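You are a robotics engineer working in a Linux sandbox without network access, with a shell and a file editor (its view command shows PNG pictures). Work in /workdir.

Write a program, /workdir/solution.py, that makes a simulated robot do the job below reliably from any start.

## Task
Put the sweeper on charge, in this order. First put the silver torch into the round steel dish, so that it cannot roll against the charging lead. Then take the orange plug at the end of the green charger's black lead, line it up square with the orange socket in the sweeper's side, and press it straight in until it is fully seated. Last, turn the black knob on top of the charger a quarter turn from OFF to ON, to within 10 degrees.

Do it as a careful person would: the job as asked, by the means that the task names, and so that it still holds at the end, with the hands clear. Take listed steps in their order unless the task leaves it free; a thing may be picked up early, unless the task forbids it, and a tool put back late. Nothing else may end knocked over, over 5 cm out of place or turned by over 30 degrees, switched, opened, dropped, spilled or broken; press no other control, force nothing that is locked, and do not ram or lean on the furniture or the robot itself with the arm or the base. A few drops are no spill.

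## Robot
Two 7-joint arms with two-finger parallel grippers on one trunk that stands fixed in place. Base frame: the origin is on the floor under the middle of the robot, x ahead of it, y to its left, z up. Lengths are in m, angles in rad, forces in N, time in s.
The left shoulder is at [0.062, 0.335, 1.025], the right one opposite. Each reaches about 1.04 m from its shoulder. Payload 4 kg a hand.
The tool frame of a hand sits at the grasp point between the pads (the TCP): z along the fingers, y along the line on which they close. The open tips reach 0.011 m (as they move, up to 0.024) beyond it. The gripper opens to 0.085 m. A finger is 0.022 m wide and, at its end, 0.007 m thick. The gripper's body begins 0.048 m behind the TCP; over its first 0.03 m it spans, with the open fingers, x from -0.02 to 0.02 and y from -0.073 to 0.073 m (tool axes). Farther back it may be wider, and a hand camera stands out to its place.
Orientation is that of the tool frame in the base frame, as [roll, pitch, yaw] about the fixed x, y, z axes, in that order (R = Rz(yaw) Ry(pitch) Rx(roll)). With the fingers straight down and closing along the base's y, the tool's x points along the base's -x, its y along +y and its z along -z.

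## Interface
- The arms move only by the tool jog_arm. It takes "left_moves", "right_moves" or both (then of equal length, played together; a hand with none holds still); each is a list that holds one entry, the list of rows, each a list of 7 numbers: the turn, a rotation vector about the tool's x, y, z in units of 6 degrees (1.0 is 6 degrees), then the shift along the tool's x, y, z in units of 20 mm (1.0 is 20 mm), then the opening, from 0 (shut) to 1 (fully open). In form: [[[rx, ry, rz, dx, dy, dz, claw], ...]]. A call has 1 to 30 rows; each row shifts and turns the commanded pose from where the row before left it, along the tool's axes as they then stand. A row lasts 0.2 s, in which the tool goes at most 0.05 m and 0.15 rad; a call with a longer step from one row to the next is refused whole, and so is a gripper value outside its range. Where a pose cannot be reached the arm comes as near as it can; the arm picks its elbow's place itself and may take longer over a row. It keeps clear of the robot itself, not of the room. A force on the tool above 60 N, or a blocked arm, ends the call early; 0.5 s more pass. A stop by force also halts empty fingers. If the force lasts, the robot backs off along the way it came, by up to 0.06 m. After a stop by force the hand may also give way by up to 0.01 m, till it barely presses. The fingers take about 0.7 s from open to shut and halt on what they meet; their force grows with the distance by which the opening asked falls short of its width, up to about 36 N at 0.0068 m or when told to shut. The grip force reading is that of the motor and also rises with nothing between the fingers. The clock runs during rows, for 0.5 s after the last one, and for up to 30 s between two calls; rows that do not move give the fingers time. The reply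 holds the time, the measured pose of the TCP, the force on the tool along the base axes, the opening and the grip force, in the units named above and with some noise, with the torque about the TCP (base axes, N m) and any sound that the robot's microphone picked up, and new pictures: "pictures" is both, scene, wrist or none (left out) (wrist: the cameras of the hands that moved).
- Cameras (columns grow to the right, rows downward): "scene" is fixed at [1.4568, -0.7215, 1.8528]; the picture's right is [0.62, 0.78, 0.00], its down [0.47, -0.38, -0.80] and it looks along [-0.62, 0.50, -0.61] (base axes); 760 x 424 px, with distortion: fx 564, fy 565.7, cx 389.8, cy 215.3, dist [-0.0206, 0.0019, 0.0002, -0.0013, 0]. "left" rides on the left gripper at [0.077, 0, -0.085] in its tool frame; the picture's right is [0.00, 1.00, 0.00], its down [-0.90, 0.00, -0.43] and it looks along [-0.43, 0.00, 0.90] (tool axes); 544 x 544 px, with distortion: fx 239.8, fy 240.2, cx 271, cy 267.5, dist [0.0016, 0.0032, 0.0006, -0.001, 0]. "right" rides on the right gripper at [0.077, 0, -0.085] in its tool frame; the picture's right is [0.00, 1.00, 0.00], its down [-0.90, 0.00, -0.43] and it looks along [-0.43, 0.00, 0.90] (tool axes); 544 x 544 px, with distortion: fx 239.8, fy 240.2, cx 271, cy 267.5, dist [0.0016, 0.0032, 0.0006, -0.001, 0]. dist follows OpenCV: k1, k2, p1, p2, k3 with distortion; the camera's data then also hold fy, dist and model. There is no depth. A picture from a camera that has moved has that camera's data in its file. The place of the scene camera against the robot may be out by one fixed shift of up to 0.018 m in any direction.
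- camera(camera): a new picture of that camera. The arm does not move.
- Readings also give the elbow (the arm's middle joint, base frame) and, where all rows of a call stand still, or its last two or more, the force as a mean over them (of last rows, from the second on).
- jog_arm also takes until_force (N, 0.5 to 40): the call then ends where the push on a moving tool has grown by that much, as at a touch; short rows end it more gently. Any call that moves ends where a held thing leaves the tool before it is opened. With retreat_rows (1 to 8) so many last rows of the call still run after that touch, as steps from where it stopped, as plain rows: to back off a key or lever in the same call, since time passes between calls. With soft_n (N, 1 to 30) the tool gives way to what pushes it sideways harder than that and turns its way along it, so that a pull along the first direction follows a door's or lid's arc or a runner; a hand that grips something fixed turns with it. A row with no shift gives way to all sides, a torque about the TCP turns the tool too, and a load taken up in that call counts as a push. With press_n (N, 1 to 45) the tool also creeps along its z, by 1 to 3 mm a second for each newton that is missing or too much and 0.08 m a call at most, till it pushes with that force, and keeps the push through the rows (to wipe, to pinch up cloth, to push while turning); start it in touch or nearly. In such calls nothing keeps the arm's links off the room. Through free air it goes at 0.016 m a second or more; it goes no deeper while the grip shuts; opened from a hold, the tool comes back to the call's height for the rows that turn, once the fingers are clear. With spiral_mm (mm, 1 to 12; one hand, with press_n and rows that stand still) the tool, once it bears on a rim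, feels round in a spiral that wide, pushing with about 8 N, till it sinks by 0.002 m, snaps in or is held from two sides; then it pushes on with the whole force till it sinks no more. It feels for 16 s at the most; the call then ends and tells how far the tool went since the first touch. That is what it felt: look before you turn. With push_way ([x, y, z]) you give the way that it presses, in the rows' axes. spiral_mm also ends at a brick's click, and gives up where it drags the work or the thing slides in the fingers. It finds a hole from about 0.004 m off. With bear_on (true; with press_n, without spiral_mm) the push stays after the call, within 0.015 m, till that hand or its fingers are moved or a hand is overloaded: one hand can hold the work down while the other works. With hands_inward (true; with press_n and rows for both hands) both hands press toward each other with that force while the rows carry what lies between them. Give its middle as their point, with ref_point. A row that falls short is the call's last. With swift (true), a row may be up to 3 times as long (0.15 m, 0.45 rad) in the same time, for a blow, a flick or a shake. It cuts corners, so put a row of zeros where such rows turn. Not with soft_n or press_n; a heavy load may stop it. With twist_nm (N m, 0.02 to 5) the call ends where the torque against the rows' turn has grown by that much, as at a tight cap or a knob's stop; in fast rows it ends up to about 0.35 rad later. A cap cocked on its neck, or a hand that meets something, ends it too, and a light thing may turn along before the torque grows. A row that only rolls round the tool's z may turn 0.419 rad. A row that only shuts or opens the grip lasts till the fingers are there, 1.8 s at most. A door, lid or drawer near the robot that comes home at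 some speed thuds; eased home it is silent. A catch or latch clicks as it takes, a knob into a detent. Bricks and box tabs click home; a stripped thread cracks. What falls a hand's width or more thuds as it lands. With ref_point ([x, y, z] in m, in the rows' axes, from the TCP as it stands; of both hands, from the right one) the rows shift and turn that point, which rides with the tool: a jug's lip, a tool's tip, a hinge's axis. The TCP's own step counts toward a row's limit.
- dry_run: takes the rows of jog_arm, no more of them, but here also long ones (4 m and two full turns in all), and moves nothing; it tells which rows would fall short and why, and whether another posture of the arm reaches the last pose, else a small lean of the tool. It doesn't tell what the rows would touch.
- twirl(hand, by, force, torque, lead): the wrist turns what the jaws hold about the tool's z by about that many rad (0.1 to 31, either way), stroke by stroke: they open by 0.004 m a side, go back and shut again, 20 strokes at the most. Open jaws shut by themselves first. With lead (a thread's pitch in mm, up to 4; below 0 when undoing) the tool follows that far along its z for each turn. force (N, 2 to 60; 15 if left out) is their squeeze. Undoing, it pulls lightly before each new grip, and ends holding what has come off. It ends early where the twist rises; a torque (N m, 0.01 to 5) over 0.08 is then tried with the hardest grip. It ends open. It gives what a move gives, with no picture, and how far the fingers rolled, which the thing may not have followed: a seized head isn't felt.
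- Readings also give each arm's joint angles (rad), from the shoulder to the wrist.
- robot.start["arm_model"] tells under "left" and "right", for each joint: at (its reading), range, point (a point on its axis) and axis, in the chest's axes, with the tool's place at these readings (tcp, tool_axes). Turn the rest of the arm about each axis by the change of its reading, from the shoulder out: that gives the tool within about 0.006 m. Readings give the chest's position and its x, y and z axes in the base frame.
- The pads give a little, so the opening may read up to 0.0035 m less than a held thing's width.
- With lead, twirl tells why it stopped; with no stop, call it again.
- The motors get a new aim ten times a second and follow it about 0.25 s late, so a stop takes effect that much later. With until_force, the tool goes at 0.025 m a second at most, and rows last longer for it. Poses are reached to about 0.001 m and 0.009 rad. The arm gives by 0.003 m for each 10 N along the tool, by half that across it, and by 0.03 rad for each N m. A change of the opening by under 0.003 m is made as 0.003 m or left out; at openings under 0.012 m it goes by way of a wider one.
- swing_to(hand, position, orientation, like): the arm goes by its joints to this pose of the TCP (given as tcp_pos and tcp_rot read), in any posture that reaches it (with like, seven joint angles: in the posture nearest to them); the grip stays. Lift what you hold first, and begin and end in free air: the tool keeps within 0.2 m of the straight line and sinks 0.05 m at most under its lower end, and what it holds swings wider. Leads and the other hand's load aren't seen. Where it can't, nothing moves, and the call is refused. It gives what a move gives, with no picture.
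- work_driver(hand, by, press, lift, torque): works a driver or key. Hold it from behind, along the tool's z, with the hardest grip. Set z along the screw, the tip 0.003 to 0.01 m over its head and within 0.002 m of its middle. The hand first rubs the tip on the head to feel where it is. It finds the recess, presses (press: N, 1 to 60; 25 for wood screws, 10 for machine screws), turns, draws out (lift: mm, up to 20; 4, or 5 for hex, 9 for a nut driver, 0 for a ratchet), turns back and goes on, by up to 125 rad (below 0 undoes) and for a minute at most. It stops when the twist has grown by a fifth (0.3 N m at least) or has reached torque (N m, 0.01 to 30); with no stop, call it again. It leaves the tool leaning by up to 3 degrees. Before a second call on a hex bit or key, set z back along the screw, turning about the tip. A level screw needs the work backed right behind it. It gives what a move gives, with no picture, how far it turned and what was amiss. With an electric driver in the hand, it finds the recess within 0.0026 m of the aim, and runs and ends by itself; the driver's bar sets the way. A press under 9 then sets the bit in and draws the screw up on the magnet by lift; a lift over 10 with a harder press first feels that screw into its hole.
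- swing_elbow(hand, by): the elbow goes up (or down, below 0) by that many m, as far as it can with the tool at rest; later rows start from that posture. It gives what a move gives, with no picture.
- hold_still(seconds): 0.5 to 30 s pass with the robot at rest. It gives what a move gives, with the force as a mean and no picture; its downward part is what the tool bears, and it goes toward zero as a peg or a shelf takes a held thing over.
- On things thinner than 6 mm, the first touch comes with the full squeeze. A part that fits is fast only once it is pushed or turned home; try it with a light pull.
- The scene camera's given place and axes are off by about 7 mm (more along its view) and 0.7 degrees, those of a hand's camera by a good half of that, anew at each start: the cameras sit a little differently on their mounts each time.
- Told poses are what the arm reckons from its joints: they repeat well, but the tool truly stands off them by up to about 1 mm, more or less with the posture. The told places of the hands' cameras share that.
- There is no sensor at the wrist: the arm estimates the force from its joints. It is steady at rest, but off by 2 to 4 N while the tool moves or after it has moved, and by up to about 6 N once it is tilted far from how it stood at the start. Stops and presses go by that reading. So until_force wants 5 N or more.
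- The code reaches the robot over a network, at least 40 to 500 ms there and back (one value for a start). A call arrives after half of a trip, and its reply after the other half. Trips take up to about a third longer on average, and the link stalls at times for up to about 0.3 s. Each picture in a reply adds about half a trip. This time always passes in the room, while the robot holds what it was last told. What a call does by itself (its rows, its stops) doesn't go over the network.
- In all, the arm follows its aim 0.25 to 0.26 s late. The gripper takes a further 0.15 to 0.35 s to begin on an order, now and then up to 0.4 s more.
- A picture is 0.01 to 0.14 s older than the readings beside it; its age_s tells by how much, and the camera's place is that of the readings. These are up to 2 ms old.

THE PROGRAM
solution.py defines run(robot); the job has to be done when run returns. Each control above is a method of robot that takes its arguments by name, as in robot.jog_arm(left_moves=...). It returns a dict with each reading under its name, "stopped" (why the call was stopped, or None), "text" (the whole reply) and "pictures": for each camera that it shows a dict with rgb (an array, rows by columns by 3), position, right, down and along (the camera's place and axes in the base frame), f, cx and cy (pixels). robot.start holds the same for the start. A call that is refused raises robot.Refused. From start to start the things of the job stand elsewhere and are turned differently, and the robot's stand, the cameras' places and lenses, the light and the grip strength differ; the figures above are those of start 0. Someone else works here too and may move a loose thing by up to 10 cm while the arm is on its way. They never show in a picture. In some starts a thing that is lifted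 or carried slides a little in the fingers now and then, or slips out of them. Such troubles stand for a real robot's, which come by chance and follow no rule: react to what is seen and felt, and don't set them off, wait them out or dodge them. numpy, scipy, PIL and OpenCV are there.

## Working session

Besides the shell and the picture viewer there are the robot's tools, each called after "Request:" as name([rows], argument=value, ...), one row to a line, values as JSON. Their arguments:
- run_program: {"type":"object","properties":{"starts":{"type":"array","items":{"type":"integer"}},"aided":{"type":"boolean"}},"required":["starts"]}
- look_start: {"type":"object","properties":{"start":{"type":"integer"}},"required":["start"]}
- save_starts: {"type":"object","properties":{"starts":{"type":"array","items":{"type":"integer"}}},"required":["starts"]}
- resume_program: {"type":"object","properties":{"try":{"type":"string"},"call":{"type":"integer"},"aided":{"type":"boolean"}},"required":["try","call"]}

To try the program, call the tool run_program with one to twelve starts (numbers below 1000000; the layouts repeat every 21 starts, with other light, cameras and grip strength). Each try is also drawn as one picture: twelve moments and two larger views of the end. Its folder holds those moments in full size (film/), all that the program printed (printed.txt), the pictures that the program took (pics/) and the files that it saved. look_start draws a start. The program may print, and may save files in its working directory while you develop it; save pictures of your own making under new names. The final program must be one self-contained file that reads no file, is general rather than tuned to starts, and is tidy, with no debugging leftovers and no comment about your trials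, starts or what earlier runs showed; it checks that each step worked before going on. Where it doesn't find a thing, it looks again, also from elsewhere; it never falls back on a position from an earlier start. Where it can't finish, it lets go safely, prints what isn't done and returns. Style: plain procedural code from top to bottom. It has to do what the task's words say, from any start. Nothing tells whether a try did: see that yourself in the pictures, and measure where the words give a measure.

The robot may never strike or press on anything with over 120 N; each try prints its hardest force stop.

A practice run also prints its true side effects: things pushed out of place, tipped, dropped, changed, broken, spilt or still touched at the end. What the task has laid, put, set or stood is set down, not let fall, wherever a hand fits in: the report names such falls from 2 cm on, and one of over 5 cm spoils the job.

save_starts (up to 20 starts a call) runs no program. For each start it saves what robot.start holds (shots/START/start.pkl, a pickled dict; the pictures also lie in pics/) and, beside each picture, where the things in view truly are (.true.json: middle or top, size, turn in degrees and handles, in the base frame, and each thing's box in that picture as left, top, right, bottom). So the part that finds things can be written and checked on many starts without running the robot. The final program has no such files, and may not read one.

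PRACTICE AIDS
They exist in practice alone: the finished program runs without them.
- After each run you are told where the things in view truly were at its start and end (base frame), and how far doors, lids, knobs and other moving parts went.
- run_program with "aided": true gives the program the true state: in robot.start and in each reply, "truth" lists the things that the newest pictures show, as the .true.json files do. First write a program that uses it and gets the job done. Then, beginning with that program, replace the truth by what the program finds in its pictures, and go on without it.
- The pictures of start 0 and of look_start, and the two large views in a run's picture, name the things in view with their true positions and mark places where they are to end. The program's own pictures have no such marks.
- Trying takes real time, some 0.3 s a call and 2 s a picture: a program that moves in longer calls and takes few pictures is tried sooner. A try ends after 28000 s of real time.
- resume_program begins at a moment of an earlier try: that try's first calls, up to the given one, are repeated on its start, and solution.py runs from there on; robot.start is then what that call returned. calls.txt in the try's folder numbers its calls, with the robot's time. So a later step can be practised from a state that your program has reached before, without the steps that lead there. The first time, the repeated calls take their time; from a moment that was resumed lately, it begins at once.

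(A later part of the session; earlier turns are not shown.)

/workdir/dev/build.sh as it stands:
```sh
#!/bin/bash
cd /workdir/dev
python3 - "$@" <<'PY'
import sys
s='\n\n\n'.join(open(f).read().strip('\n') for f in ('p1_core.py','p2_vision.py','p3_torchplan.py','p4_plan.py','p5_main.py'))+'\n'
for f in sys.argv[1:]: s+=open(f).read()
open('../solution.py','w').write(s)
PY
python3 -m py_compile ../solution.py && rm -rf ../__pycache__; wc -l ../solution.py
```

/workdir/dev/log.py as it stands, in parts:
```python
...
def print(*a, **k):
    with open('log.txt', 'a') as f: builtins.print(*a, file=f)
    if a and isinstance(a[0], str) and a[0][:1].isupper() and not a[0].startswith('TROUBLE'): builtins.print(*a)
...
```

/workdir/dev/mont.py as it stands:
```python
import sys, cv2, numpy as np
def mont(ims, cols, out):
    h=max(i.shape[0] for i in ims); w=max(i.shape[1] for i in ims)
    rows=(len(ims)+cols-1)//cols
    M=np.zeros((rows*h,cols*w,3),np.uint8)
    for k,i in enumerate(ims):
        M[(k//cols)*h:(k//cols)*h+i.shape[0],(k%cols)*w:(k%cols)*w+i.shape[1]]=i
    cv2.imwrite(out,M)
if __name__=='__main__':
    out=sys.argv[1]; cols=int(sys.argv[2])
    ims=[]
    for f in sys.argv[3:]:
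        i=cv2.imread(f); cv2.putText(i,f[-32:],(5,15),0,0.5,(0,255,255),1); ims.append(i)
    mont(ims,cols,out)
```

Request:
run_program(starts=[74,75,76,77,78,80,81,82,83,84,85])

```text
start 74: the program ran to its end; ended at 237 s after 102 calls; force stops 0; side effects: none; picture: runs/035_start74/film.png
truly, at the start (base frame, m): torch middle [0.841, -0.15, 0.922], turned 21.0 degrees; steel parts dish middle [0.961, -0.007, 0.921], turned 145.0 degrees; orange charge plug middle [0.689, 0.109, 0.918], turned -45.0 degrees; orange charge socket middle [0.568, 0.405, 0.859], turned -45.0 degrees; charger switch middle [0.431, -0.212, 1.01], turned to 0.0 degrees (shut 0.0, open 90.0); charger cord middle [0.593, -0.041, 0.905]
truly, at the end (base frame, m): torch middle [0.939, -0.015, 0.952], turned 19.0 degrees; steel parts dish middle [0.961, -0.007, 0.921], turned 145.0 degrees; orange charge plug middle [0.558, 0.396, 0.891], turned 133.0 degrees; orange charge socket middle [0.568, 0.405, 0.859], turned -45.0 degrees; charger switch middle [0.432, -0.212, 1.01], turned to 90.0 degrees (shut 0.0, open 90.0); charger cord middle [0.604, 0.127, 0.931]
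truly, parts that move: charger switch turns from 0 (shut) to 90 (open) degrees: 0 at the start, 0 to 90 on the way, 90 at the end; blue horn button slides from 0 (shut) to 4 (open) mm: -0 at the start, -0 to -0 on the way, -0 at the end; red parking brake lever turns from 0 (shut) to 100 (open) degrees: -0 at the start, -0 to -0 on the way, -0 at the end; left drive lever turns from 0 (shut) to 12 (open) degrees: 0.1 at the start, 0.1 to 0.1 on the way, 0.1 at the end; outlet flap turns from 0 (shut) to 85 (open) degrees: -0 at the start, -0 to -0 on the way, -0 at the end
The sweeper is on charge.

start 75: the program ran to its end; ended at 192 s after 74 calls; force stops 0; side effects: none; picture: runs/035_start75/film.png
truly, at the start (base frame, m): torch middle [0.864, -0.144, 0.922], turned 162.0 degrees; steel parts dish middle [0.926, 0.007, 0.921], turned -45.0 degrees; orange charge plug middle [0.689, 0.109, 0.918], turned -45.0 degrees; orange charge socket middle [0.568, 0.405, 0.859], turned -45.0 degrees; charger switch middle [0.431, -0.212, 1.01], turned to 0.0 degrees (shut 0.0, open 90.0); measuring jug middle [0.594, -0.339, 0.972], turned 55.0 degrees; charger cord middle [0.593, -0.041, 0.905]; sweeper key middle [0.594, 0.509, 1.165], turned -45.0 degrees; blue horn button middle [0.631, 0.48, 1.155], slid to -0.0 (shut 0.0, open 0.004)
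truly, at the end (base frame, m): torch middle [0.952, 0.019, 0.952], turned -160.0 degrees; steel parts dish middle [0.926, 0.007, 0.921], turned -45.0 degrees; orange charge plug middle [0.559, 0.396, 0.891], turned 134.0 degrees; orange charge socket middle [0.568, 0.405, 0.859], turned -45.0 degrees; charger switch middle [0.432, -0.212, 1.01], turned to 89.6 degrees (shut 0.0, open 90.0); charger cord middle [0.604, 0.127, 0.931]; measuring jug middle [0.594, -0.339, 0.972], turned 55.0 degrees; sweeper key middle [0.594, 0.509, 1.165], turned -45.0 degrees; blue horn button middle [0.631, 0.48, 1.155], slid to -0.0 (shut 0.0, open 0.004)
truly, parts that move: charger switch turns from 0 (shut) to 90 (open) degrees: 0 at the start, 0 to 89.6 on the way, 89.6 at the end; blue horn button slides from 0 (shut) to 4 (open) mm: -0 at the start, -0 to -0 on the way, -0 at the end; red parking brake lever turns from 0 (shut) to 100 (open) degrees: -0 at the start, -0 to -0 on the way, -0 at the end; left drive lever turns from 0 (shut) to 12 (open) degrees: 0.1 at the start, 0.1 to 0.1 on the way, 0.1 at the end; outlet flap turns from 0 (shut) to 85 (open) degrees: -0 at the start, -0 to -0 on the way, -0 at the end
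The sweeper is on charge.

start 76: the program ran to its end; ended at 221 s after 81 calls; force stops 0; side effects: none; picture: runs/035_start76/film.png
truly, at the start (base frame, m): torch middle [0.865, -0.19, 0.922], turned -36.0 degrees; steel parts dish middle [0.921, -0.04, 0.921], turned 121.0 degrees; orange charge plug middle [0.689, 0.039, 0.918], turned -45.0 degrees; orange charge socket middle [0.568, 0.335, 0.859], turned -45.0 degrees; charger switch middle [0.431, -0.282, 1.01], turned to 0.0 degrees (shut 0.0, open 90.0); sweeper key middle [0.594, 0.439, 1.165], turned -45.0 degrees; blue horn button middle [0.63, 0.409, 1.155], slid to -0.0 (shut 0.0, open 0.004); key switch middle [0.594, 0.439, 1.145], turned to 0.0 degrees (shut 0.0, open 60.0); charger cord middle [0.593, -0.112, 0.905]; red parking brake lever middle [0.522, 0.518, 1.167], turned to -0.0 degrees (shut 0.0, open 100.0)
truly, at the end (base frame, m): torch middle [0.898, -0.036, 0.949], turned -5.0 degrees; steel parts dish middle [0.921, -0.04, 0.921], turned 121.0 degrees; orange charge plug middle [0.558, 0.325, 0.891], turned 134.0 degrees; orange charge socket middle [0.568, 0.335, 0.859], turned -45.0 degrees; charger switch middle [0.432, -0.282, 1.01], turned to 90.0 degrees (shut 0.0, open 90.0); charger cord middle [0.604, 0.056, 0.931]; sweeper key middle [0.594, 0.439, 1.165], turned -45.0 degrees; blue horn button middle [0.63, 0.409, 1.155], slid to -0.0 (shut 0.0, open 0.004); key switch middle [0.594, 0.439, 1.145], turned to 0.0 degrees (shut 0.0, open 60.0)
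truly, parts that move: charger switch turns from 0 (shut) to 90 (open) degrees: 0 at the start, 0 to 90 on the way, 90 at the end; blue horn button slides from 0 (shut) to 4 (open) mm: -0 at the start, -0 to -0 on the way, -0 at the end; key switch turns from 0 (shut) to 60 (open) degrees: 0 at the start, 0 to 0 on the way, 0 at the end; red parking brake lever turns from 0 (shut) to 100 (open) degrees: -0 at the start, -0 to -0 on the way, -0 at the end; left drive lever turns from 0 (shut) to 12 (open) degrees: 0.1 at the start, 0.1 to 0.1 on the way, 0.1 at the end; outlet flap turns from 0 (shut) to 85 (open) degrees: -0 at the start, -0 to -0 on the way, -0 at the end
The sweeper is on charge.

start 77: the program ran to its end; ended at 217 s after 90 calls; force stops 0; side effects: none; picture: runs/035_start77/film.png
truly, at the start (base frame, m): torch middle [0.899, -0.138, 0.922], turned 138.0 degrees; steel parts dish middle [0.926, 0.007, 0.921], turned -45.0 degrees; orange charge plug middle [0.689, 0.109, 0.918], turned -45.0 degrees; orange charge socket middle [0.568, 0.405, 0.859], turned -45.0 degrees; charger switch middle [0.431, -0.212, 1.01], turned to 0.0 degrees (shut 0.0, open 90.0); sweeper key middle [0.594, 0.509, 1.165], turned -45.0 degrees; measuring jug middle [0.594, -0.339, 0.972], turned 55.0 degrees; blue horn button middle [0.631, 0.48, 1.155], slid to -0.0 (shut 0.0, open 0.004); key switch middle [0.594, 0.509, 1.145], turned to 0.0 degrees (shut 0.0, open 60.0); left cab door middle [0.562, 0.414, 1.581], turned to 0.0 degrees (shut 0.0, open 100.0)
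truly, at the end (base frame, m): torch middle [0.955, 0.008, 0.949], turned 177.0 degrees; steel parts dish middle [0.926, 0.007, 0.921], turned -45.0 degrees; orange charge plug middle [0.559, 0.396, 0.891], turned 134.0 degrees; orange charge socket middle [0.568, 0.405, 0.859], turned -45.0 degrees; charger switch middle [0.432, -0.212, 1.01], turned to 90.0 degrees (shut 0.0, open 90.0); sweeper key middle [0.594, 0.509, 1.165], turned -45.0 degrees; measuring jug middle [0.594, -0.339, 0.972], turned 55.0 degrees; blue horn button middle [0.631, 0.48, 1.155], slid to -0.0 (shut 0.0, open 0.004); charger cord middle [0.604, 0.126, 0.931]; key switch middle [0.594, 0.509, 1.145], turned to 0.0 degrees (shut 0.0, open 60.0); left cab door middle [0.562, 0.414, 1.581], turned to 0.0 degrees (shut 0.0, open 100.0)
truly, parts that move: charger switch turns from 0 (shut) to 90 (open) degrees: 0 at the start, 0 to 90 on the way, 90 at the end; blue horn button slides from 0 (shut) to 4 (open) mm: -0 at the start, -0 to -0 on the way, -0 at the end; key switch turns from 0 (shut) to 60 (open) degrees: 0 at the start, 0 to 0 on the way, 0 at the end; left cab door turns from 0 (shut) to 100 (open) degrees: 0 at the start, 0 to 0 on the way, 0 at the end; red parking brake lever turns from 0 (shut) to 100 (open) degrees: -0 at the start, -0 to -0 on the way, -0 at the end; left drive lever turns from 0 (shut) to 12 (open) degrees: 0.1 at the start, 0.1 to 0.1 on the way, 0.1 at the end; outlet flap turns from 0 (shut) to 85 (open) degrees: -0 at the start, -0 to -0 on the way, -0 at the end
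Trying again, since the torch slipped out of the fingers.
The sweeper is on charge.

start 78: the program ran to its end; ended at 183 s after 77 calls; force stops 0; side effects: none; picture: runs/035_start78/film.png
truly, at the start (base frame, m): torch middle [0.87, -0.203, 0.922], turned 49.0 degrees; steel parts dish middle [0.941, -0.019, 0.921], turned 130.0 degrees; orange charge plug middle [0.689, 0.109, 0.918], turned -45.0 degrees; orange charge socket middle [0.568, 0.405, 0.859], turned -45.0 degrees; charger switch middle [0.431, -0.212, 1.01], turned to 0.0 degrees (shut 0.0, open 90.0); charger cord middle [0.593, -0.041, 0.905]
truly, at the end (base frame, m): torch middle [0.917, -0.024, 0.952], turned 19.0 degrees; steel parts dish middle [0.941, -0.019, 0.921], turned 130.0 degrees; orange charge plug middle [0.559, 0.396, 0.891], turned 132.0 degrees; orange charge socket middle [0.568, 0.405, 0.859], turned -45.0 degrees; charger switch middle [0.432, -0.212, 1.01], turned to 89.9 degrees (shut 0.0, open 90.0); charger cord middle [0.604, 0.126, 0.931]
truly, parts that move: charger switch turns from 0 (shut) to 90 (open) degrees: 0 at the start, 0 to 89.9 on the way, 89.9 at the end; blue horn button slides from 0 (shut) to 4 (open) mm: -0 at the start, -0 to -0 on the way, -0 at the end; red parking brake lever turns from 0 (shut) to 100 (open) degrees: -0 at the start, -0 to -0 on the way, -0 at the end; left drive lever turns from 0 (shut) to 12 (open) degrees: 0.1 at the start, 0.1 to 0.1 on the way, 0.1 at the end; outlet flap turns from 0 (shut) to 85 (open) degrees: -0 at the start, -0 to -0 on the way, -0 at the end
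The sweeper is on charge.

start 80: the program ran to its end; ended at 181 s after 76 calls; force stops 0; side effects: none; picture: runs/035_start80/film.png
truly, at the start (base frame, m): torch middle [0.869, -0.101, 0.922], turned -37.0 degrees; steel parts dish middle [0.938, 0.033, 0.921], turned 129.0 degrees; orange charge plug middle [0.689, 0.109, 0.918], turned -45.0 degrees; orange charge socket middle [0.568, 0.405, 0.859], turned -45.0 degrees; charger switch middle [0.431, -0.212, 1.01], turned to 0.0 degrees (shut 0.0, open 90.0); measuring jug middle [0.594, -0.339, 0.972], turned 55.0 degrees; charger cord middle [0.593, -0.041, 0.905]; blue horn button middle [0.631, 0.48, 1.155], slid to -0.0 (shut 0.0, open 0.004)
truly, at the end (base frame, m): torch middle [0.914, 0.033, 0.952], turned -11.0 degrees; steel parts dish middle [0.938, 0.033, 0.921], turned 129.0 degrees; orange charge plug middle [0.559, 0.396, 0.891], turned 132.0 degrees; orange charge socket middle [0.568, 0.405, 0.859], turned -45.0 degrees; charger switch middle [0.432, -0.212, 1.01], turned to 90.0 degrees (shut 0.0, open 90.0); charger cord middle [0.604, 0.126, 0.931]; measuring jug middle [0.594, -0.339, 0.972], turned 55.0 degrees; blue horn button middle [0.631, 0.48, 1.155], slid to -0.0 (shut 0.0, open 0.004)
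truly, parts that move: charger switch turns from 0 (shut) to 90 (open) degrees: 0 at the start, 0 to 90 on the way, 90 at the end; blue horn button slides from 0 (shut) to 4 (open) mm: -0 at the start, -0 to -0 on the way, -0 at the end; red parking brake lever turns from 0 (shut) to 100 (open) degrees: -0 at the start, -0 to -0 on the way, -0 at the end; left drive lever turns from 0 (shut) to 12 (open) degrees: 0.1 at the start, 0.1 to 0.1 on the way, 0.1 at the end; outlet flap turns from 0 (shut) to 85 (open) degrees: -0 at the start, -0 to -0 on the way, -0 at the end
The sweeper is on charge.

start 81: the program ran to its end; ended at 161 s after 73 calls; force stops 0; side effects: none; picture: runs/035_start81/film.png
truly, at the start (base frame, m): torch middle [0.72, 0.47, 0.922], turned 90.0 degrees; steel parts dish middle [0.767, 0.668, 0.921], turned -66.0 degrees; orange charge plug middle [0.46, 0.565, 0.918], turned 0.0 degrees; orange charge socket middle [0.165, 0.688, 0.859], turned 0.0 degrees; charger switch middle [0.504, 0.155, 1.01], turned to 0.0 degrees (shut 0.0, open 90.0); charger cord middle [0.498, 0.39, 0.905]; blue horn button middle [0.157, 0.785, 1.155], slid to -0.0 (shut 0.0, open 0.004)
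truly, at the end (base frame, m): torch middle [0.747, 0.652, 0.952], turned 39.0 degrees; steel parts dish middle [0.767, 0.668, 0.921], turned -66.0 degrees; orange charge plug middle [0.165, 0.675, 0.891], turned -143.0 degrees; orange charge socket middle [0.165, 0.688, 0.859], turned 0.0 degrees; charger switch middle [0.505, 0.156, 1.01], turned to 90.0 degrees (shut 0.0, open 90.0); charger cord middle [0.386, 0.527, 0.938]; blue horn button middle [0.157, 0.785, 1.155], slid to -0.0 (shut 0.0, open 0.004)
truly, parts that move: charger switch turns from 0 (shut) to 90 (open) degrees: 0 at the start, 0 to 90 on the way, 90 at the end; blue horn button slides from 0 (shut) to 4 (open) mm: -0 at the start, -0 to -0 on the way, -0 at the end; left drive lever turns from 0 (shut) to 12 (open) degrees: 0.1 at the start, 0.1 to 0.1 on the way, 0.1 at the end; outlet flap turns from 0 (shut) to 85 (open) degrees: -0 at the start, -0 to -0 on the way, -0 at the end
The sweeper is on charge.

start 82: the program ran to its end; ended at 361 s after 159 calls; force stops 0; side effects: none; picture: runs/035_start82/film.png
truly, at the start (base frame, m): torch middle [0.886, -0.169, 0.922], turned -71.0 degrees; steel parts dish middle [0.993, -0.023, 0.921], turned -46.0 degrees; orange charge plug middle [0.689, 0.109, 0.918], turned -45.0 degrees; orange charge socket middle [0.568, 0.405, 0.859], turned -45.0 degrees; charger switch middle [0.431, -0.212, 1.01], turned to 0.0 degrees (shut 0.0, open 90.0); measuring jug middle [0.594, -0.339, 0.972], turned 55.0 degrees; charger cord middle [0.593, -0.041, 0.905]
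truly, at the end (base frame, m): torch middle [0.971, -0.025, 0.946], turned 12.0 degrees; steel parts dish middle [0.993, -0.023, 0.921], turned -46.0 degrees; orange charge plug middle [0.559, 0.396, 0.891], turned 130.0 degrees; orange charge socket middle [0.568, 0.405, 0.859], turned -45.0 degrees; charger switch middle [0.432, -0.212, 1.01], turned to 89.7 degrees (shut 0.0, open 90.0); charger cord middle [0.603, 0.126, 0.931]; measuring jug middle [0.594, -0.339, 0.972], turned 55.0 degrees
truly, parts that move: charger switch turns from 0 (shut) to 90 (open) degrees: 0 at the start, 0 to 89.7 on the way, 89.7 at the end; blue horn button slides from 0 (shut) to 4 (open) mm: -0 at the start, -0 to -0 on the way, -0 at the end; red parking brake lever turns from 0 (shut) to 100 (open) degrees: -0 at the start, -0 to -0 on the way, -0 at the end; left drive lever turns from 0 (shut) to 12 (open) degrees: 0.1 at the start, 0.1 to 0.1 on the way, 0.1 at the end; outlet flap turns from 0 (shut) to 85 (open) degrees: -0 at the start, -0 to -0 on the way, -0 at the end; left cab door turns from 0 (shut) to 100 (open) degrees: 0 at the start, 0 to 0 on the way, 0 at the end
Trying again, since the torch slipped out of the fingers.
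Trying again, since the torch slipped out of the fingers.
Trying again, since the torch slipped out of the fingers.
Trying again, since the torch slipped out of the fingers.
The sweeper is on charge.

start 83: the program ran to its end; ended at 208 s after 73 calls; force stops 0; side effects: none; picture: runs/035_start83/film.png
truly, at the start (base frame, m): torch middle [0.863, -0.173, 0.922], turned -7.0 degrees; steel parts dish middle [0.967, -0.02, 0.921], turned -132.0 degrees; orange charge plug middle [0.689, 0.109, 0.918], turned -45.0 degrees; orange charge socket middle [0.568, 0.405, 0.859], turned -45.0 degrees; charger switch middle [0.431, -0.212, 1.01], turned to 0.0 degrees (shut 0.0, open 90.0); measuring jug middle [0.594, -0.339, 0.972], turned 55.0 degrees
truly, at the end (base frame, m): torch middle [0.947, -0.024, 0.951], turned 9.0 degrees; steel parts dish middle [0.967, -0.02, 0.921], turned -132.0 degrees; orange charge plug middle [0.559, 0.396, 0.891], turned 134.0 degrees; orange charge socket middle [0.568, 0.405, 0.859], turned -45.0 degrees; charger switch middle [0.432, -0.212, 1.01], turned to 90.0 degrees (shut 0.0, open 90.0); charger cord middle [0.604, 0.127, 0.931]; measuring jug middle [0.594, -0.339, 0.972], turned 55.0 degrees
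truly, parts that move: charger switch turns from 0 (shut) to 90 (open) degrees: 0 at the start, 0 to 90 on the way, 90 at the end; blue horn button slides from 0 (shut) to 4 (open) mm: -0 at the start, -0 to -0 on the way, -0 at the end; key switch turns from 0 (shut) to 60 (open) degrees: 0 at the start, 0 to 0 on the way, 0 at the end; red parking brake lever turns from 0 (shut) to 100 (open) degrees: -0 at the start, -0 to -0 on the way, -0 at the end; left drive lever turns from 0 (shut) to 12 (open) degrees: 0.1 at the start, 0.1 to 0.1 on the way, 0.1 at the end; outlet flap turns from 0 (shut) to 85 (open) degrees: -0 at the start, -0 to -0 on the way, -0 at the end
The sweeper is on charge.

start 84: the program ran to its end; ended at 212 s after 82 calls; force stops 0; side effects: none; picture: runs/035_start84/film.png
truly, at the start (base frame, m): torch middle [0.902, -0.158, 0.922], turned -56.0 degrees; steel parts dish middle [0.969, 0.003, 0.921], turned -49.0 degrees; orange charge plug middle [0.725, 0.074, 0.918], turned -45.0 degrees; orange charge socket middle [0.603, 0.37, 0.859], turned -45.0 degrees; charger switch middle [0.466, -0.247, 1.01], turned to 0.0 degrees (shut 0.0, open 90.0); charger cord middle [0.628, -0.076, 0.905]
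truly, at the end (base frame, m): torch middle [0.939, 0.011, 0.953], turned -11.0 degrees; steel parts dish middle [0.969, 0.003, 0.921], turned -49.0 degrees; orange charge plug middle [0.594, 0.361, 0.891], turned 134.0 degrees; orange charge socket middle [0.603, 0.37, 0.859], turned -45.0 degrees; charger switch middle [0.467, -0.247, 1.01], turned to 89.8 degrees (shut 0.0, open 90.0); charger cord middle [0.639, 0.091, 0.931]
truly, parts that move: charger switch turns from 0 (shut) to 90 (open) degrees: 0 at the start, 0 to 89.8 on the way, 89.8 at the end; blue horn button slides from 0 (shut) to 4 (open) mm: -0 at the start, -0 to -0 on the way, -0 at the end; left cab door turns from 0 (shut) to 100 (open) degrees: 0 at the start, 0 to 0 on the way, 0 at the end; red parking brake lever turns from 0 (shut) to 100 (open) degrees: -0 at the start, -0 to -0 on the way, -0 at the end; left drive lever turns from 0 (shut) to 12 (open) degrees: 0.1 at the start, 0.1 to 0.1 on the way, 0.1 at the end; outlet flap turns from 0 (shut) to 85 (open) degrees: -0 at the start, -0 to -0 on the way, -0 at the end
The sweeper is on charge.

start 85: the program ran to its end; ended at 174 s after 76 calls; force stops 0; side effects: none; picture: runs/035_start85/film.png
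truly, at the start (base frame, m): torch middle [0.863, -0.105, 0.922], turned -62.0 degrees; steel parts dish middle [0.959, 0.055, 0.921], turned 44.0 degrees; orange charge plug middle [0.689, 0.18, 0.918], turned -45.0 degrees; orange charge socket middle [0.568, 0.476, 0.859], turned -45.0 degrees; charger switch middle [0.431, -0.141, 1.01], turned to 0.0 degrees (shut 0.0, open 90.0); charger cord middle [0.593, 0.03, 0.905]
truly, at the end (base frame, m): torch middle [0.937, 0.064, 0.952], turned -21.0 degrees; steel parts dish middle [0.959, 0.055, 0.921], turned 44.0 degrees; orange charge plug middle [0.559, 0.467, 0.891], turned 132.0 degrees; orange charge socket middle [0.568, 0.476, 0.859], turned -45.0 degrees; charger switch middle [0.432, -0.141, 1.01], turned to 89.8 degrees (shut 0.0, open 90.0); charger cord middle [0.604, 0.197, 0.931]
truly, parts that move: charger switch turns from 0 (shut) to 90 (open) degrees: 0 at the start, 0 to 89.8 on the way, 89.8 at the end; blue horn button slides from 0 (shut) to 4 (open) mm: -0 at the start, -0 to -0 on the way, -0 at the end; key switch turns from 0 (shut) to 60 (open) degrees: 0 at the start, 0 to 0 on the way, 0 at the end; red parking brake lever turns from 0 (shut) to 100 (open) degrees: -0 at the start, -0 to -0 on the way, -0 at the end; left drive lever turns from 0 (shut) to 12 (open) degrees: 0.1 at the start, 0.1 to 0.1 on the way, 0.1 at the end; outlet flap turns from 0 (shut) to 85 (open) degrees: -0 at the start, -0 to -0 on the way, -0 at the end
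The sweeper is on charge.
```

View /workdir/runs/034_start70/film.png

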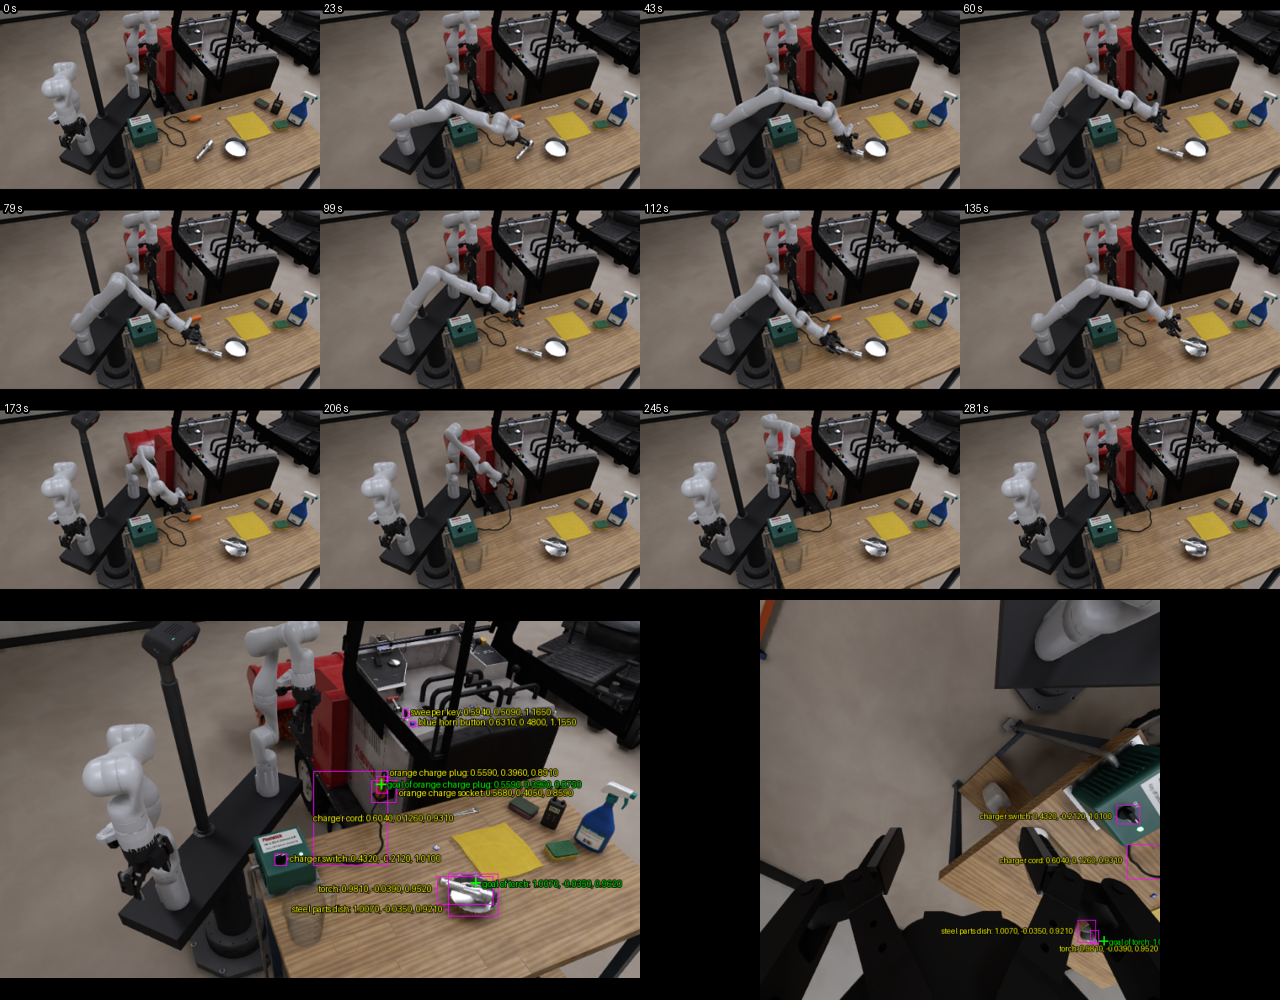

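View /workdir/runs/035_start82/film.png

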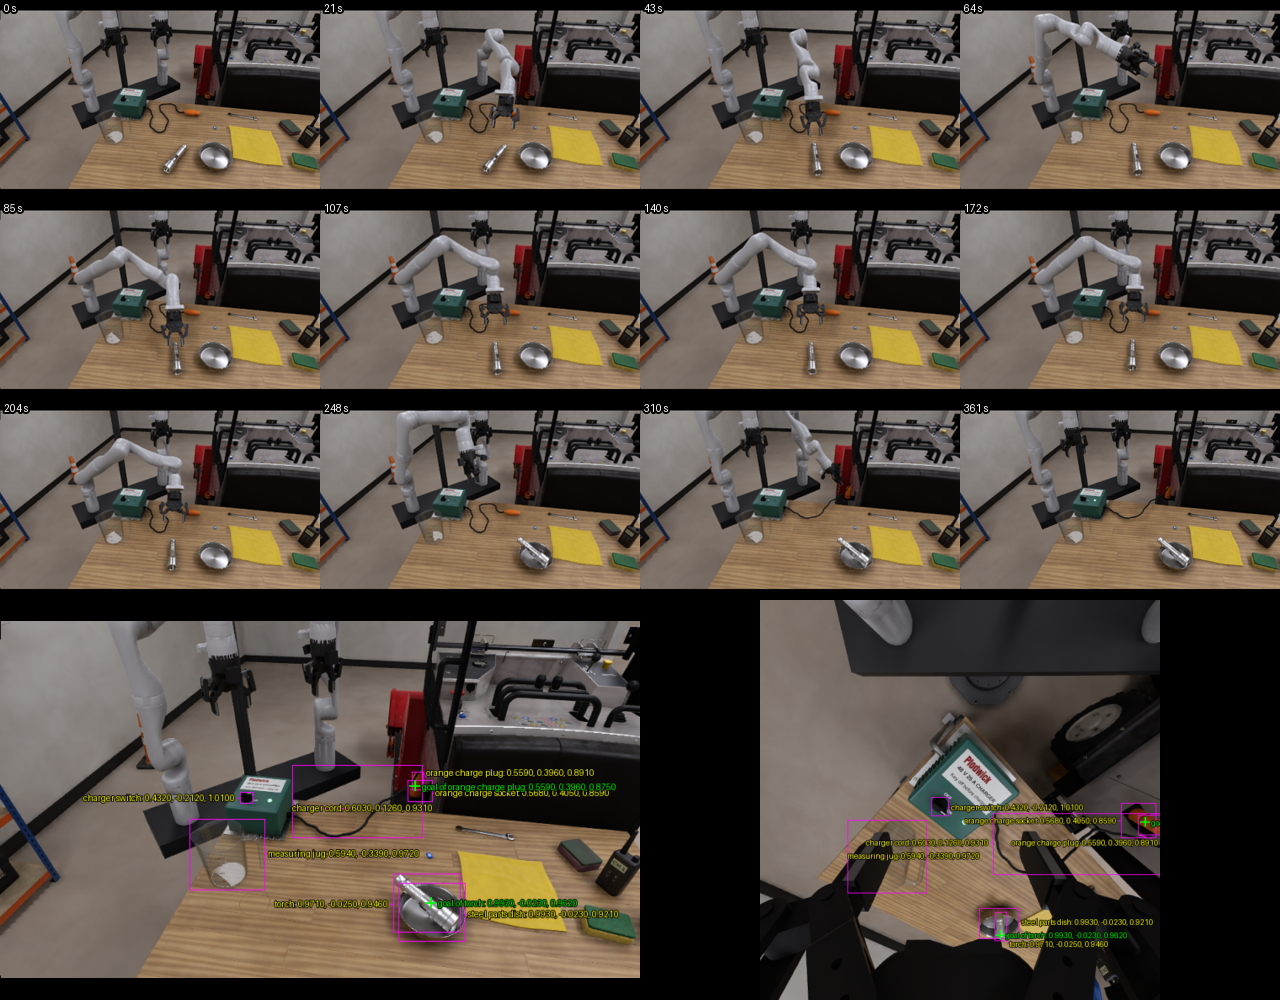

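```bash
cd /workdir; awk '{printf "%s:%s%s ", $1, $2, substr($4,1,1)}' runs/035_start82/calls.txt; echo; ls runs/035_start82/pics | grep png | tr '\n' ' '; cmp solution.py dev/final_v3.py && cmp solution.py runs/035_start82/solution.py && echo same
```

```text
1:11.4s 2:11.5c 3:14.4c 4:20.5s 5:20.7c 6:22.9j 7:25.1j 8:25.2c 9:26.4j 10:30.0j 11:31.8j 12:33.1j 13:34.1j 14:35.9j 15:37.4j 16:39.8j 17:41.4j 18:43.2j 19:45.2j 20:48.5s 21:48.7c 22:58.5s 23:61.4s 24:64.2s 25:67.4s 26:70.8s 27:70.9c 28:72.9j 29:74.3j 30:74.5c 31:75.6j 32:78.5j 33:80.3j 34:81.5j 35:83.1j 36:84.9j 37:88.7j 38:90.7j 39:93.3s 40:95.9s 41:99.5s 42:99.6c 43:107.0s 44:107.2c 45:109.2j 46:110.7j 47:110.9c 48:112.1j 49:114.9j 50:116.7j 51:117.9j 52:119.8j 53:121.5j 54:123.5j 55:127.3j 56:129.1j 57:132.6s 58:132.8c 59:140.4s 60:140.6c 61:142.6j 62:144.2j 63:144.3c 64:145.5j 65:148.3j 66:150.1j 67:151.3j 68:153.6j 69:155.4j 70:159.2j 71:161.1j 72:165.3s 73:165.4c 74:172.3s 75:172.5c 76:174.7j 77:176.1j 78:176.3c 79:177.5j 80:180.3j 81:182.1j 82:183.3j 83:184.8j 84:186.9j 85:190.7j 86:192.6j 87:196.8s 88:196.9c 89:203.9s 90:204.0c 91:206.4j 92:207.8j 93:207.9c 94:209.1j 95:211.7j 96:213.5j 97:214.8j 98:216.6j 99:218.6j 100:218.7c 101:221.1j 102:221.2c 103:223.9j 104:226.5j 105:228.2j 106:230.0j 107:231.9j 108:234.6s 109:234.7c 110:247.8s 111:253.5s 112:256.8s 113:260.1s 114:263.3s 115:266.5s 116:266.6c 117:268.7j 118:270.3j 119:270.4c 120:271.6j 121:274.6j 122:276.4j 123:277.7j 124:279.1j 125:279.2c 126:284.2j 127:284.3c 128:289.3j 129:289.4c 130:294.0j 131:294.1c 132:295.5j 133:295.6c 134:296.8j 135:296.9c 136:298.2j 137:301.6j 138:305.8j 139:307.6j 140:309.4j 141:309.6c 142:315.1j 143:319.6s 144:324.0s 145:327.3s 146:330.5s 147:333.0s 148:333.1c 149:335.4j 150:336.2j 151:339.4j 152:341.2j 153:342.5j 154:347.9j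 155:350.1j 156:351.6j 157:353.8j 158:353.9c 159:361.0s 
000_left.png 000_right.png 000_scene.png 003_left.png 004_scene.png 007_left.png 010_left.png 028_left.png 037_right.png 040_right.png 056_right.png 059_right.png 062_right.png 076_right.png 079_right.png 082_right.png 094_right.png 097_right.png 100_right.png 112_right.png 115_right.png 118_right.png 126_right.png 128_right.png 136_right.png 145_left.png 148_left.png 155_left.png 157_left.png 159_left.png 162_left.png 164_left.png 166_left.png 172_left.png 181_right.png 192_right.png same
```

```bash
cd /workdir; dev/build.sh log.py; python3 dev/mont.py 2>&1 | head -3; python3 - <<'E'
import cv2, numpy as np
fs=['040_right','062_right','082_right','100_right','118_right','126_right']
ims=[cv2.resize(cv2.imread(f'/workdir/runs/035_start82/pics/{f}.png'),(400,400)) for f in fs]
cv2.imwrite('/workdir/dev/m1.png',np.vstack([np.hstack(ims[:3]),np.hstack(ims[3:])]))
E
```

```text
1926 ../solution.py
Traceback (most recent call last):
  File "/workdir/dev/mont.py", line 10, in <module>
    out=sys.argv[1]; cols=int(sys.argv[2])
```

Request:
run_program(starts=[82], aided=true)

```text
start 82: the program ran to its end; ended at 229 s after 101 calls; force stops 0; side effects: none; picture: runs/036_start82/film.png
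truly, at the start (base frame, m): torch middle [0.886, -0.169, 0.922], turned -71.0 degrees; steel parts dish middle [0.993, -0.023, 0.921], turned -46.0 degrees; orange charge plug middle [0.689, 0.109, 0.918], turned -45.0 degrees; orange charge socket middle [0.568, 0.405, 0.859], turned -45.0 degrees; charger switch middle [0.431, -0.212, 1.01], turned to 0.0 degrees (shut 0.0, open 90.0); measuring jug middle [0.594, -0.339, 0.972], turned 55.0 degrees; charger cord middle [0.593, -0.041, 0.905]
truly, at the end (base frame, m): torch middle [0.97, -0.028, 0.952], turned 9.0 degrees; steel parts dish middle [0.993, -0.023, 0.921], turned -46.0 degrees; orange charge plug middle [0.559, 0.396, 0.891], turned 132.0 degrees; orange charge socket middle [0.568, 0.405, 0.859], turned -45.0 degrees; charger switch middle [0.432, -0.212, 1.01], turned to 89.5 degrees (shut 0.0, open 90.0); charger cord middle [0.604, 0.126, 0.931]; measuring jug middle [0.594, -0.339, 0.972], turned 55.0 degrees
truly, parts that move: charger switch turns from 0 (shut) to 90 (open) degrees: 0 at the start, 0 to 89.5 on the way, 89.5 at the end; left cab door turns from 0 (shut) to 100 (open) degrees: 0 at the start, 0 to 0 on the way, 0 at the end; blue horn button slides from 0 (shut) to 4 (open) mm: -0 at the start, -0 to -0 on the way, -0 at the end; red parking brake lever turns from 0 (shut) to 100 (open) degrees: -0 at the start, -0 to -0 on the way, -0 at the end; left drive lever turns from 0 (shut) to 12 (open) degrees: 0.1 at the start, 0.1 to 0.1 on the way, 0.1 at the end; outlet flap turns from 0 (shut) to 85 (open) degrees: -0 at the start, -0 to -0 on the way, -0 at the end
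The sweeper is on charge.
```

```bash
cd /workdir; cp dev/final_v3.py solution.py; grep -nE "plan|took|TROUBLE|Trying|left the tool|lowest|DONE" runs/036_start82/log.txt | sed -E "s/'q': \[[^]]*\], //" | cut -c1-200
```

```text
19:  11.5 plan {'hand': 'right', 'score': -1.64, 'grip': [-0.03, 0.84, 0.01, 1.0], 'skew': 0.3, 'roll': -0.3, 'into_dish': True}
21:  11.5 plan {'hand': 'left', 'score': -0.88, 'grip': [-0.03, 0.84, 0.01, 1.0], 'skew': 0.3, 'roll': -0.15, 'into_dish': False}
27:  31.5 took torch 0.0292 [ 0.8737 -0.1429  0.9321]
33:  48.6 plan {'hand': 'right', 'score': -0.19, 'grip': [-0.05, 0.93, 0.01, 1.0], 'skew': 0.0, 'roll': 0.0, 'into_dish': True}
39:  80.5 took torch 0.03 [ 0.8359 -0.1379  0.9286]
41:       lowest 0.964 true [0.973, 1.02] tcp [ 0.8636 -0.1029  1.0032]
50: 100.7 DONE stow_torch {'centre': [0.97, -0.028, 0.952], 'yaw': 9.0, 'tilt': 13, 'foot_top_z': [0.911, 0.992], '_n': 10}
51: 100.7 plan {'hand': 'left', 'score': 0.54, 'lean': 0.73, 'heading': 0.78, 'skew': 0}
57: 143.5 took plug 0.0368 [0.6792 0.0984 0.9296]
80: 183.1 DONE plug_in 
81: 183.1 plan {'hand': 'right', 'score': 0.62, 'flip': 0.0}
90: 221.8 DONE switch_on 
```

```bash
cd /workdir; cat > solution.py <<'E'
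import numpy as np, cv2
from scipy.spatial.transform import Rotation
np.set_printoptions(precision=4, suppress=True)
def show(robot, st, n):
    r = robot.camera(camera="right")
    t = [t for t in r["truth"] if t["name"] == "torch"]
    cv2.imwrite("h%d.png" % n, np.asarray(r["pictures"]["right"]["rgb"])[:, :, ::-1])
    R = Rotation.from_euler("xyz", st["right_tcp_rot"]).as_matrix()
    print(n, "tcp", np.array(st["right_tcp_pos"]), "z", R[:, 2], "w", st["right_width"], "g", st["right_grip_force"], t and {k: t[0][k] for k in ("centre", "yaw", "foot_top_z")}, str(st["stopped"])[:70])
    return R
def run(robot):
    st = robot.start
    R = show(robot, st, 0)
    for n in range(1, 4):
        d = R.T @ np.array([0, 0, 0.01]) / 0.02
        st = robot.jog_arm(right_moves=[[[0, 0, 0, *map(float, d), 0]] * 2])
        show(robot, st, n)
E
```

```text
(no output)
```

Request:
resume_program(try="035_start82", call=34, aided=true)

```text
start 82: the program ran to its end; ended at 85 s after 7 calls; force stops 0; side effects: none; picture: runs/037_start82/film.png
truly, at the start (base frame, m): torch middle [0.886, -0.169, 0.922], turned -71.0 degrees; steel parts dish middle [0.993, -0.023, 0.921], turned -46.0 degrees; orange charge plug middle [0.689, 0.109, 0.918], turned -45.0 degrees; orange charge socket middle [0.568, 0.405, 0.859], turned -45.0 degrees; charger switch middle [0.431, -0.212, 1.01], turned to 0.0 degrees (shut 0.0, open 90.0); measuring jug middle [0.594, -0.339, 0.972], turned 55.0 degrees; charger cord middle [0.593, -0.041, 0.905]
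truly, at the end (base frame, m): torch middle [0.886, -0.166, 0.922], turned -33.0 degrees; steel parts dish middle [0.993, -0.023, 0.921], turned -46.0 degrees; orange charge plug middle [0.689, 0.109, 0.918], turned -45.0 degrees; orange charge socket middle [0.568, 0.405, 0.859], turned -45.0 degrees; charger switch middle [0.431, -0.212, 1.01], turned to 0.0 degrees (shut 0.0, open 90.0); charger cord middle [0.593, -0.041, 0.905]; spare blue fuse middle [0.852, 0.14, 0.902], turned -25.0 degrees; measuring jug middle [0.594, -0.339, 0.972], turned 55.0 degrees; microfibre cloth middle [1.049, 0.212, 0.903], its own corners [[0.885, 0.215, 0.903], [1.04, 0.053, 0.904], [1.205, 0.208, 0.903], [1.05, 0.37, 0.904]], 100% lying open
truly, parts that move: charger switch turns from 0 (shut) to 90 (open) degrees: 0 at the start, 0 to 0 on the way, 0 at the end
0 tcp [ 0.8498 -0.1429  0.9287] z [ 0.7115 -0.4369 -0.5504] w 0.03 g 37.8 {'centre': [0.888, -0.168, 0.922], 'yaw': -33.0, 'foot_top_z': [0.9, 0.944]} None
1 tcp [ 0.8494 -0.1435  0.9491] z [ 0.7103 -0.4367 -0.552 ] w 0.0288 g 1.5 {'centre': [0.885, -0.166, 0.922], 'yaw': -33.0, 'foot_top_z': [0.9, 0.944]} None
2 tcp [ 0.8486 -0.1431  0.9678] z [ 0.71   -0.4372 -0.552 ] w 0.0 g 30.7 {'centre': [0.886, -0.166, 0.922], 'yaw': -33.0, 'foot_top_z': [0.9, 0.944]} stopped in row 2 (right hand): the held thing left the tool; the comma
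3 tcp [ 0.8486 -0.1431  0.9873] z [ 0.71   -0.4372 -0.552 ] w 0.0 g 30.5 {'centre': [0.886, -0.166, 0.922], 'yaw': -33.0, 'foot_top_z': [0.9, 0.944]} None
```

Request:
resume_program(try="035_start82", call=82, aided=true)

```text
start 82: the program ran to its end; ended at 189 s after 7 calls; force stops 0; side effects: none; picture: runs/038_start82/film.png
truly, at the start (base frame, m): torch middle [0.886, -0.169, 0.922], turned -71.0 degrees; steel parts dish middle [0.993, -0.023, 0.921], turned -46.0 degrees; orange charge plug middle [0.689, 0.109, 0.918], turned -45.0 degrees; orange charge socket middle [0.568, 0.405, 0.859], turned -45.0 degrees; charger switch middle [0.431, -0.212, 1.01], turned to 0.0 degrees (shut 0.0, open 90.0); measuring jug middle [0.594, -0.339, 0.972], turned 55.0 degrees; charger cord middle [0.593, -0.041, 0.905]
truly, at the end (base frame, m): torch middle [0.914, -0.132, 0.918], turned -27.0 degrees; steel parts dish middle [0.993, -0.023, 0.921], turned -46.0 degrees; orange charge plug middle [0.689, 0.109, 0.918], turned -45.0 degrees; orange charge socket middle [0.568, 0.405, 0.859], turned -45.0 degrees; charger switch middle [0.431, -0.212, 1.01], turned to 0.0 degrees (shut 0.0, open 90.0); charger cord middle [0.593, -0.041, 0.905]; spare blue fuse middle [0.852, 0.14, 0.902], turned -25.0 degrees; measuring jug middle [0.594, -0.339, 0.972], turned 55.0 degrees; microfibre cloth middle [1.049, 0.212, 0.903], its own corners [[0.885, 0.215, 0.903], [1.04, 0.053, 0.904], [1.205, 0.208, 0.903], [1.05, 0.37, 0.904]], 100% lying open
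truly, parts that move: charger switch turns from 0 (shut) to 90 (open) degrees: 0 at the start, 0 to 0 on the way, 0 at the end
0 tcp [ 0.8155 -0.134   0.9277] z [ 0.6625 -0.5099 -0.5487] w 0.0 g 30.5 {'centre': [0.914, -0.132, 0.918], 'yaw': -27.0, 'foot_top_z': [0.885, 0.951]} None
1 tcp [ 0.8163 -0.1342  0.9481] z [ 0.6607 -0.5105 -0.5504] w 0.0 g 30.5 {'centre': [0.914, -0.132, 0.918], 'yaw': -27.0, 'foot_top_z': [0.885, 0.951]} None
2 tcp [ 0.8156 -0.1341  0.9686] z [ 0.6607 -0.5105 -0.5504] w 0.0 g 30.7 {'centre': [0.914, -0.132, 0.918], 'yaw': -27.0, 'foot_top_z': [0.885, 0.951]} None
3 tcp [ 0.8158 -0.1339  0.9874] z [ 0.6599 -0.5114 -0.5504] w 0.0 g 30.5 {'centre': [0.914, -0.132, 0.918], 'yaw': -27.0, 'foot_top_z': [0.885, 0.951]} None
```

```bash
cd /workdir; cp solution.py dev/probe82.py; cp dev/final_v3.py solution.py; ls runs | tail -3
```

```text
036_start82
037_start82
038_start82
```

```bash
cd /workdir; cat > solution.py <<'E'
import numpy as np
from scipy.spatial.transform import Rotation
np.set_printoptions(precision=4, suppress=True)
def run(robot):
    st = robot.start
    p0 = np.array(st["right_tcp_pos"]); R = Rotation.from_euler("xyz", st["right_tcp_rot"]).as_matrix()
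    def to(st, p, claw, n):
        d = R.T @ (p - np.array(st["right_tcp_pos"])) / n / 0.02
        return robot.jog_arm(right_moves=[[[0, 0, 0, *map(float, d), claw]] * n])
    def still(claw):
        return robot.jog_arm(right_moves=[[[0, 0, 0, 0, 0, 0, claw]] * 3])
    for n in range(10):
        w0, g0 = st["right_width"], st["right_grip_force"]
        st = to(st, p0 + [0, 0, 0.056], 0, 6)
        t = [t for t in robot.camera(camera="right")["truth"] if t["name"] == "torch"]
        print(n, w0, g0, "->", st["right_width"], st["right_grip_force"], t and (t[0]["centre"], t[0]["yaw"]), str(st["stopped"])[:20])
        held = st["right_width"] > 0.02
        if not held:
            st = still(0.66)
        st = to(st, p0, 0 if held else 0.66, 12)
        st = still(0.66); st = still(0); st = still(0)
E
```

```text
(no output)
```

Request:
resume_program(try="035_start82", call=34, aided=true)

```text
start 82: the program ran to its end; ended at 193 s after 68 calls; force stops 0; side effects: none; picture: runs/039_start82/film.png
truly, at the start (base frame, m): torch middle [0.886, -0.169, 0.922], turned -71.0 degrees; steel parts dish middle [0.993, -0.023, 0.921], turned -46.0 degrees; orange charge plug middle [0.689, 0.109, 0.918], turned -45.0 degrees; orange charge socket middle [0.568, 0.405, 0.859], turned -45.0 degrees; charger switch middle [0.431, -0.212, 1.01], turned to 0.0 degrees (shut 0.0, open 90.0); measuring jug middle [0.594, -0.339, 0.972], turned 55.0 degrees; charger cord middle [0.593, -0.041, 0.905]
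truly, at the end (base frame, m): torch middle [0.831, -0.203, 0.92], turned -30.0 degrees; steel parts dish middle [0.993, -0.023, 0.921], turned -46.0 degrees; orange charge plug middle [0.689, 0.109, 0.918], turned -45.0 degrees; orange charge socket middle [0.568, 0.405, 0.859], turned -45.0 degrees; charger switch middle [0.431, -0.212, 1.01], turned to 0.0 degrees (shut 0.0, open 90.0); charger cord middle [0.593, -0.041, 0.905]; spare blue fuse middle [0.852, 0.14, 0.902], turned -25.0 degrees; measuring jug middle [0.594, -0.339, 0.972], turned 55.0 degrees; microfibre cloth middle [1.049, 0.212, 0.903], its own corners [[0.885, 0.215, 0.903], [1.04, 0.053, 0.904], [1.205, 0.208, 0.903], [1.05, 0.37, 0.904]], 100% lying open
truly, parts that move: charger switch turns from 0 (shut) to 90 (open) degrees: 0 at the start, 0 to 0 on the way, 0 at the end
0 0.03 37.8 -> 0.0 30.3 ([0.883, -0.167, 0.922], -34.0) stopped in row 5 (ri
1 0.03 37.4 -> 0.03 37.6 ([0.885, -0.165, 0.977], -33.0) None
2 0.03 37.8 -> 0.03 37.8 ([0.885, -0.166, 0.979], -33.0) None
3 0.03 37.8 -> 0.0 29.5 ([0.844, -0.19, 0.917], -39.0) stopped in row 6 (ri
4 0.0 30.9 -> 0.0 30.1 ([0.831, -0.203, 0.92], -31.0) None
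5 0.0 30.8 -> 0.0 30.1 ([0.831, -0.203, 0.92], -31.0) None
6 0.0 27.0 -> 0.0 27.1 ([0.831, -0.203, 0.92], -30.0) None
7 0.0 27.9 -> 0.0 28.3 ([0.831, -0.203, 0.92], -30.0) None
8 0.0 30.2 -> 0.0 30.7 ([0.831, -0.203, 0.92], -30.0) None
9 0.0 30.5 -> 0.0 31.1 ([0.831, -0.203, 0.92], -30.0) None
```

```bash
cd /workdir; cp solution.py dev/probe82.py; cp dev/final_v3.py solution.py
```

```text
(no output)
```

```bash
cd /workdir; cmp solution.py runs/035_start82/solution.py && echo "same as tested"; grep -nE "^(import|from) |open\(|truth|pickle" solution.py
```

```text
same as tested
2:import cv2
3:import numpy as np
4:from scipy import ndimage
5:from scipy.spatial.transform import Rotation
```

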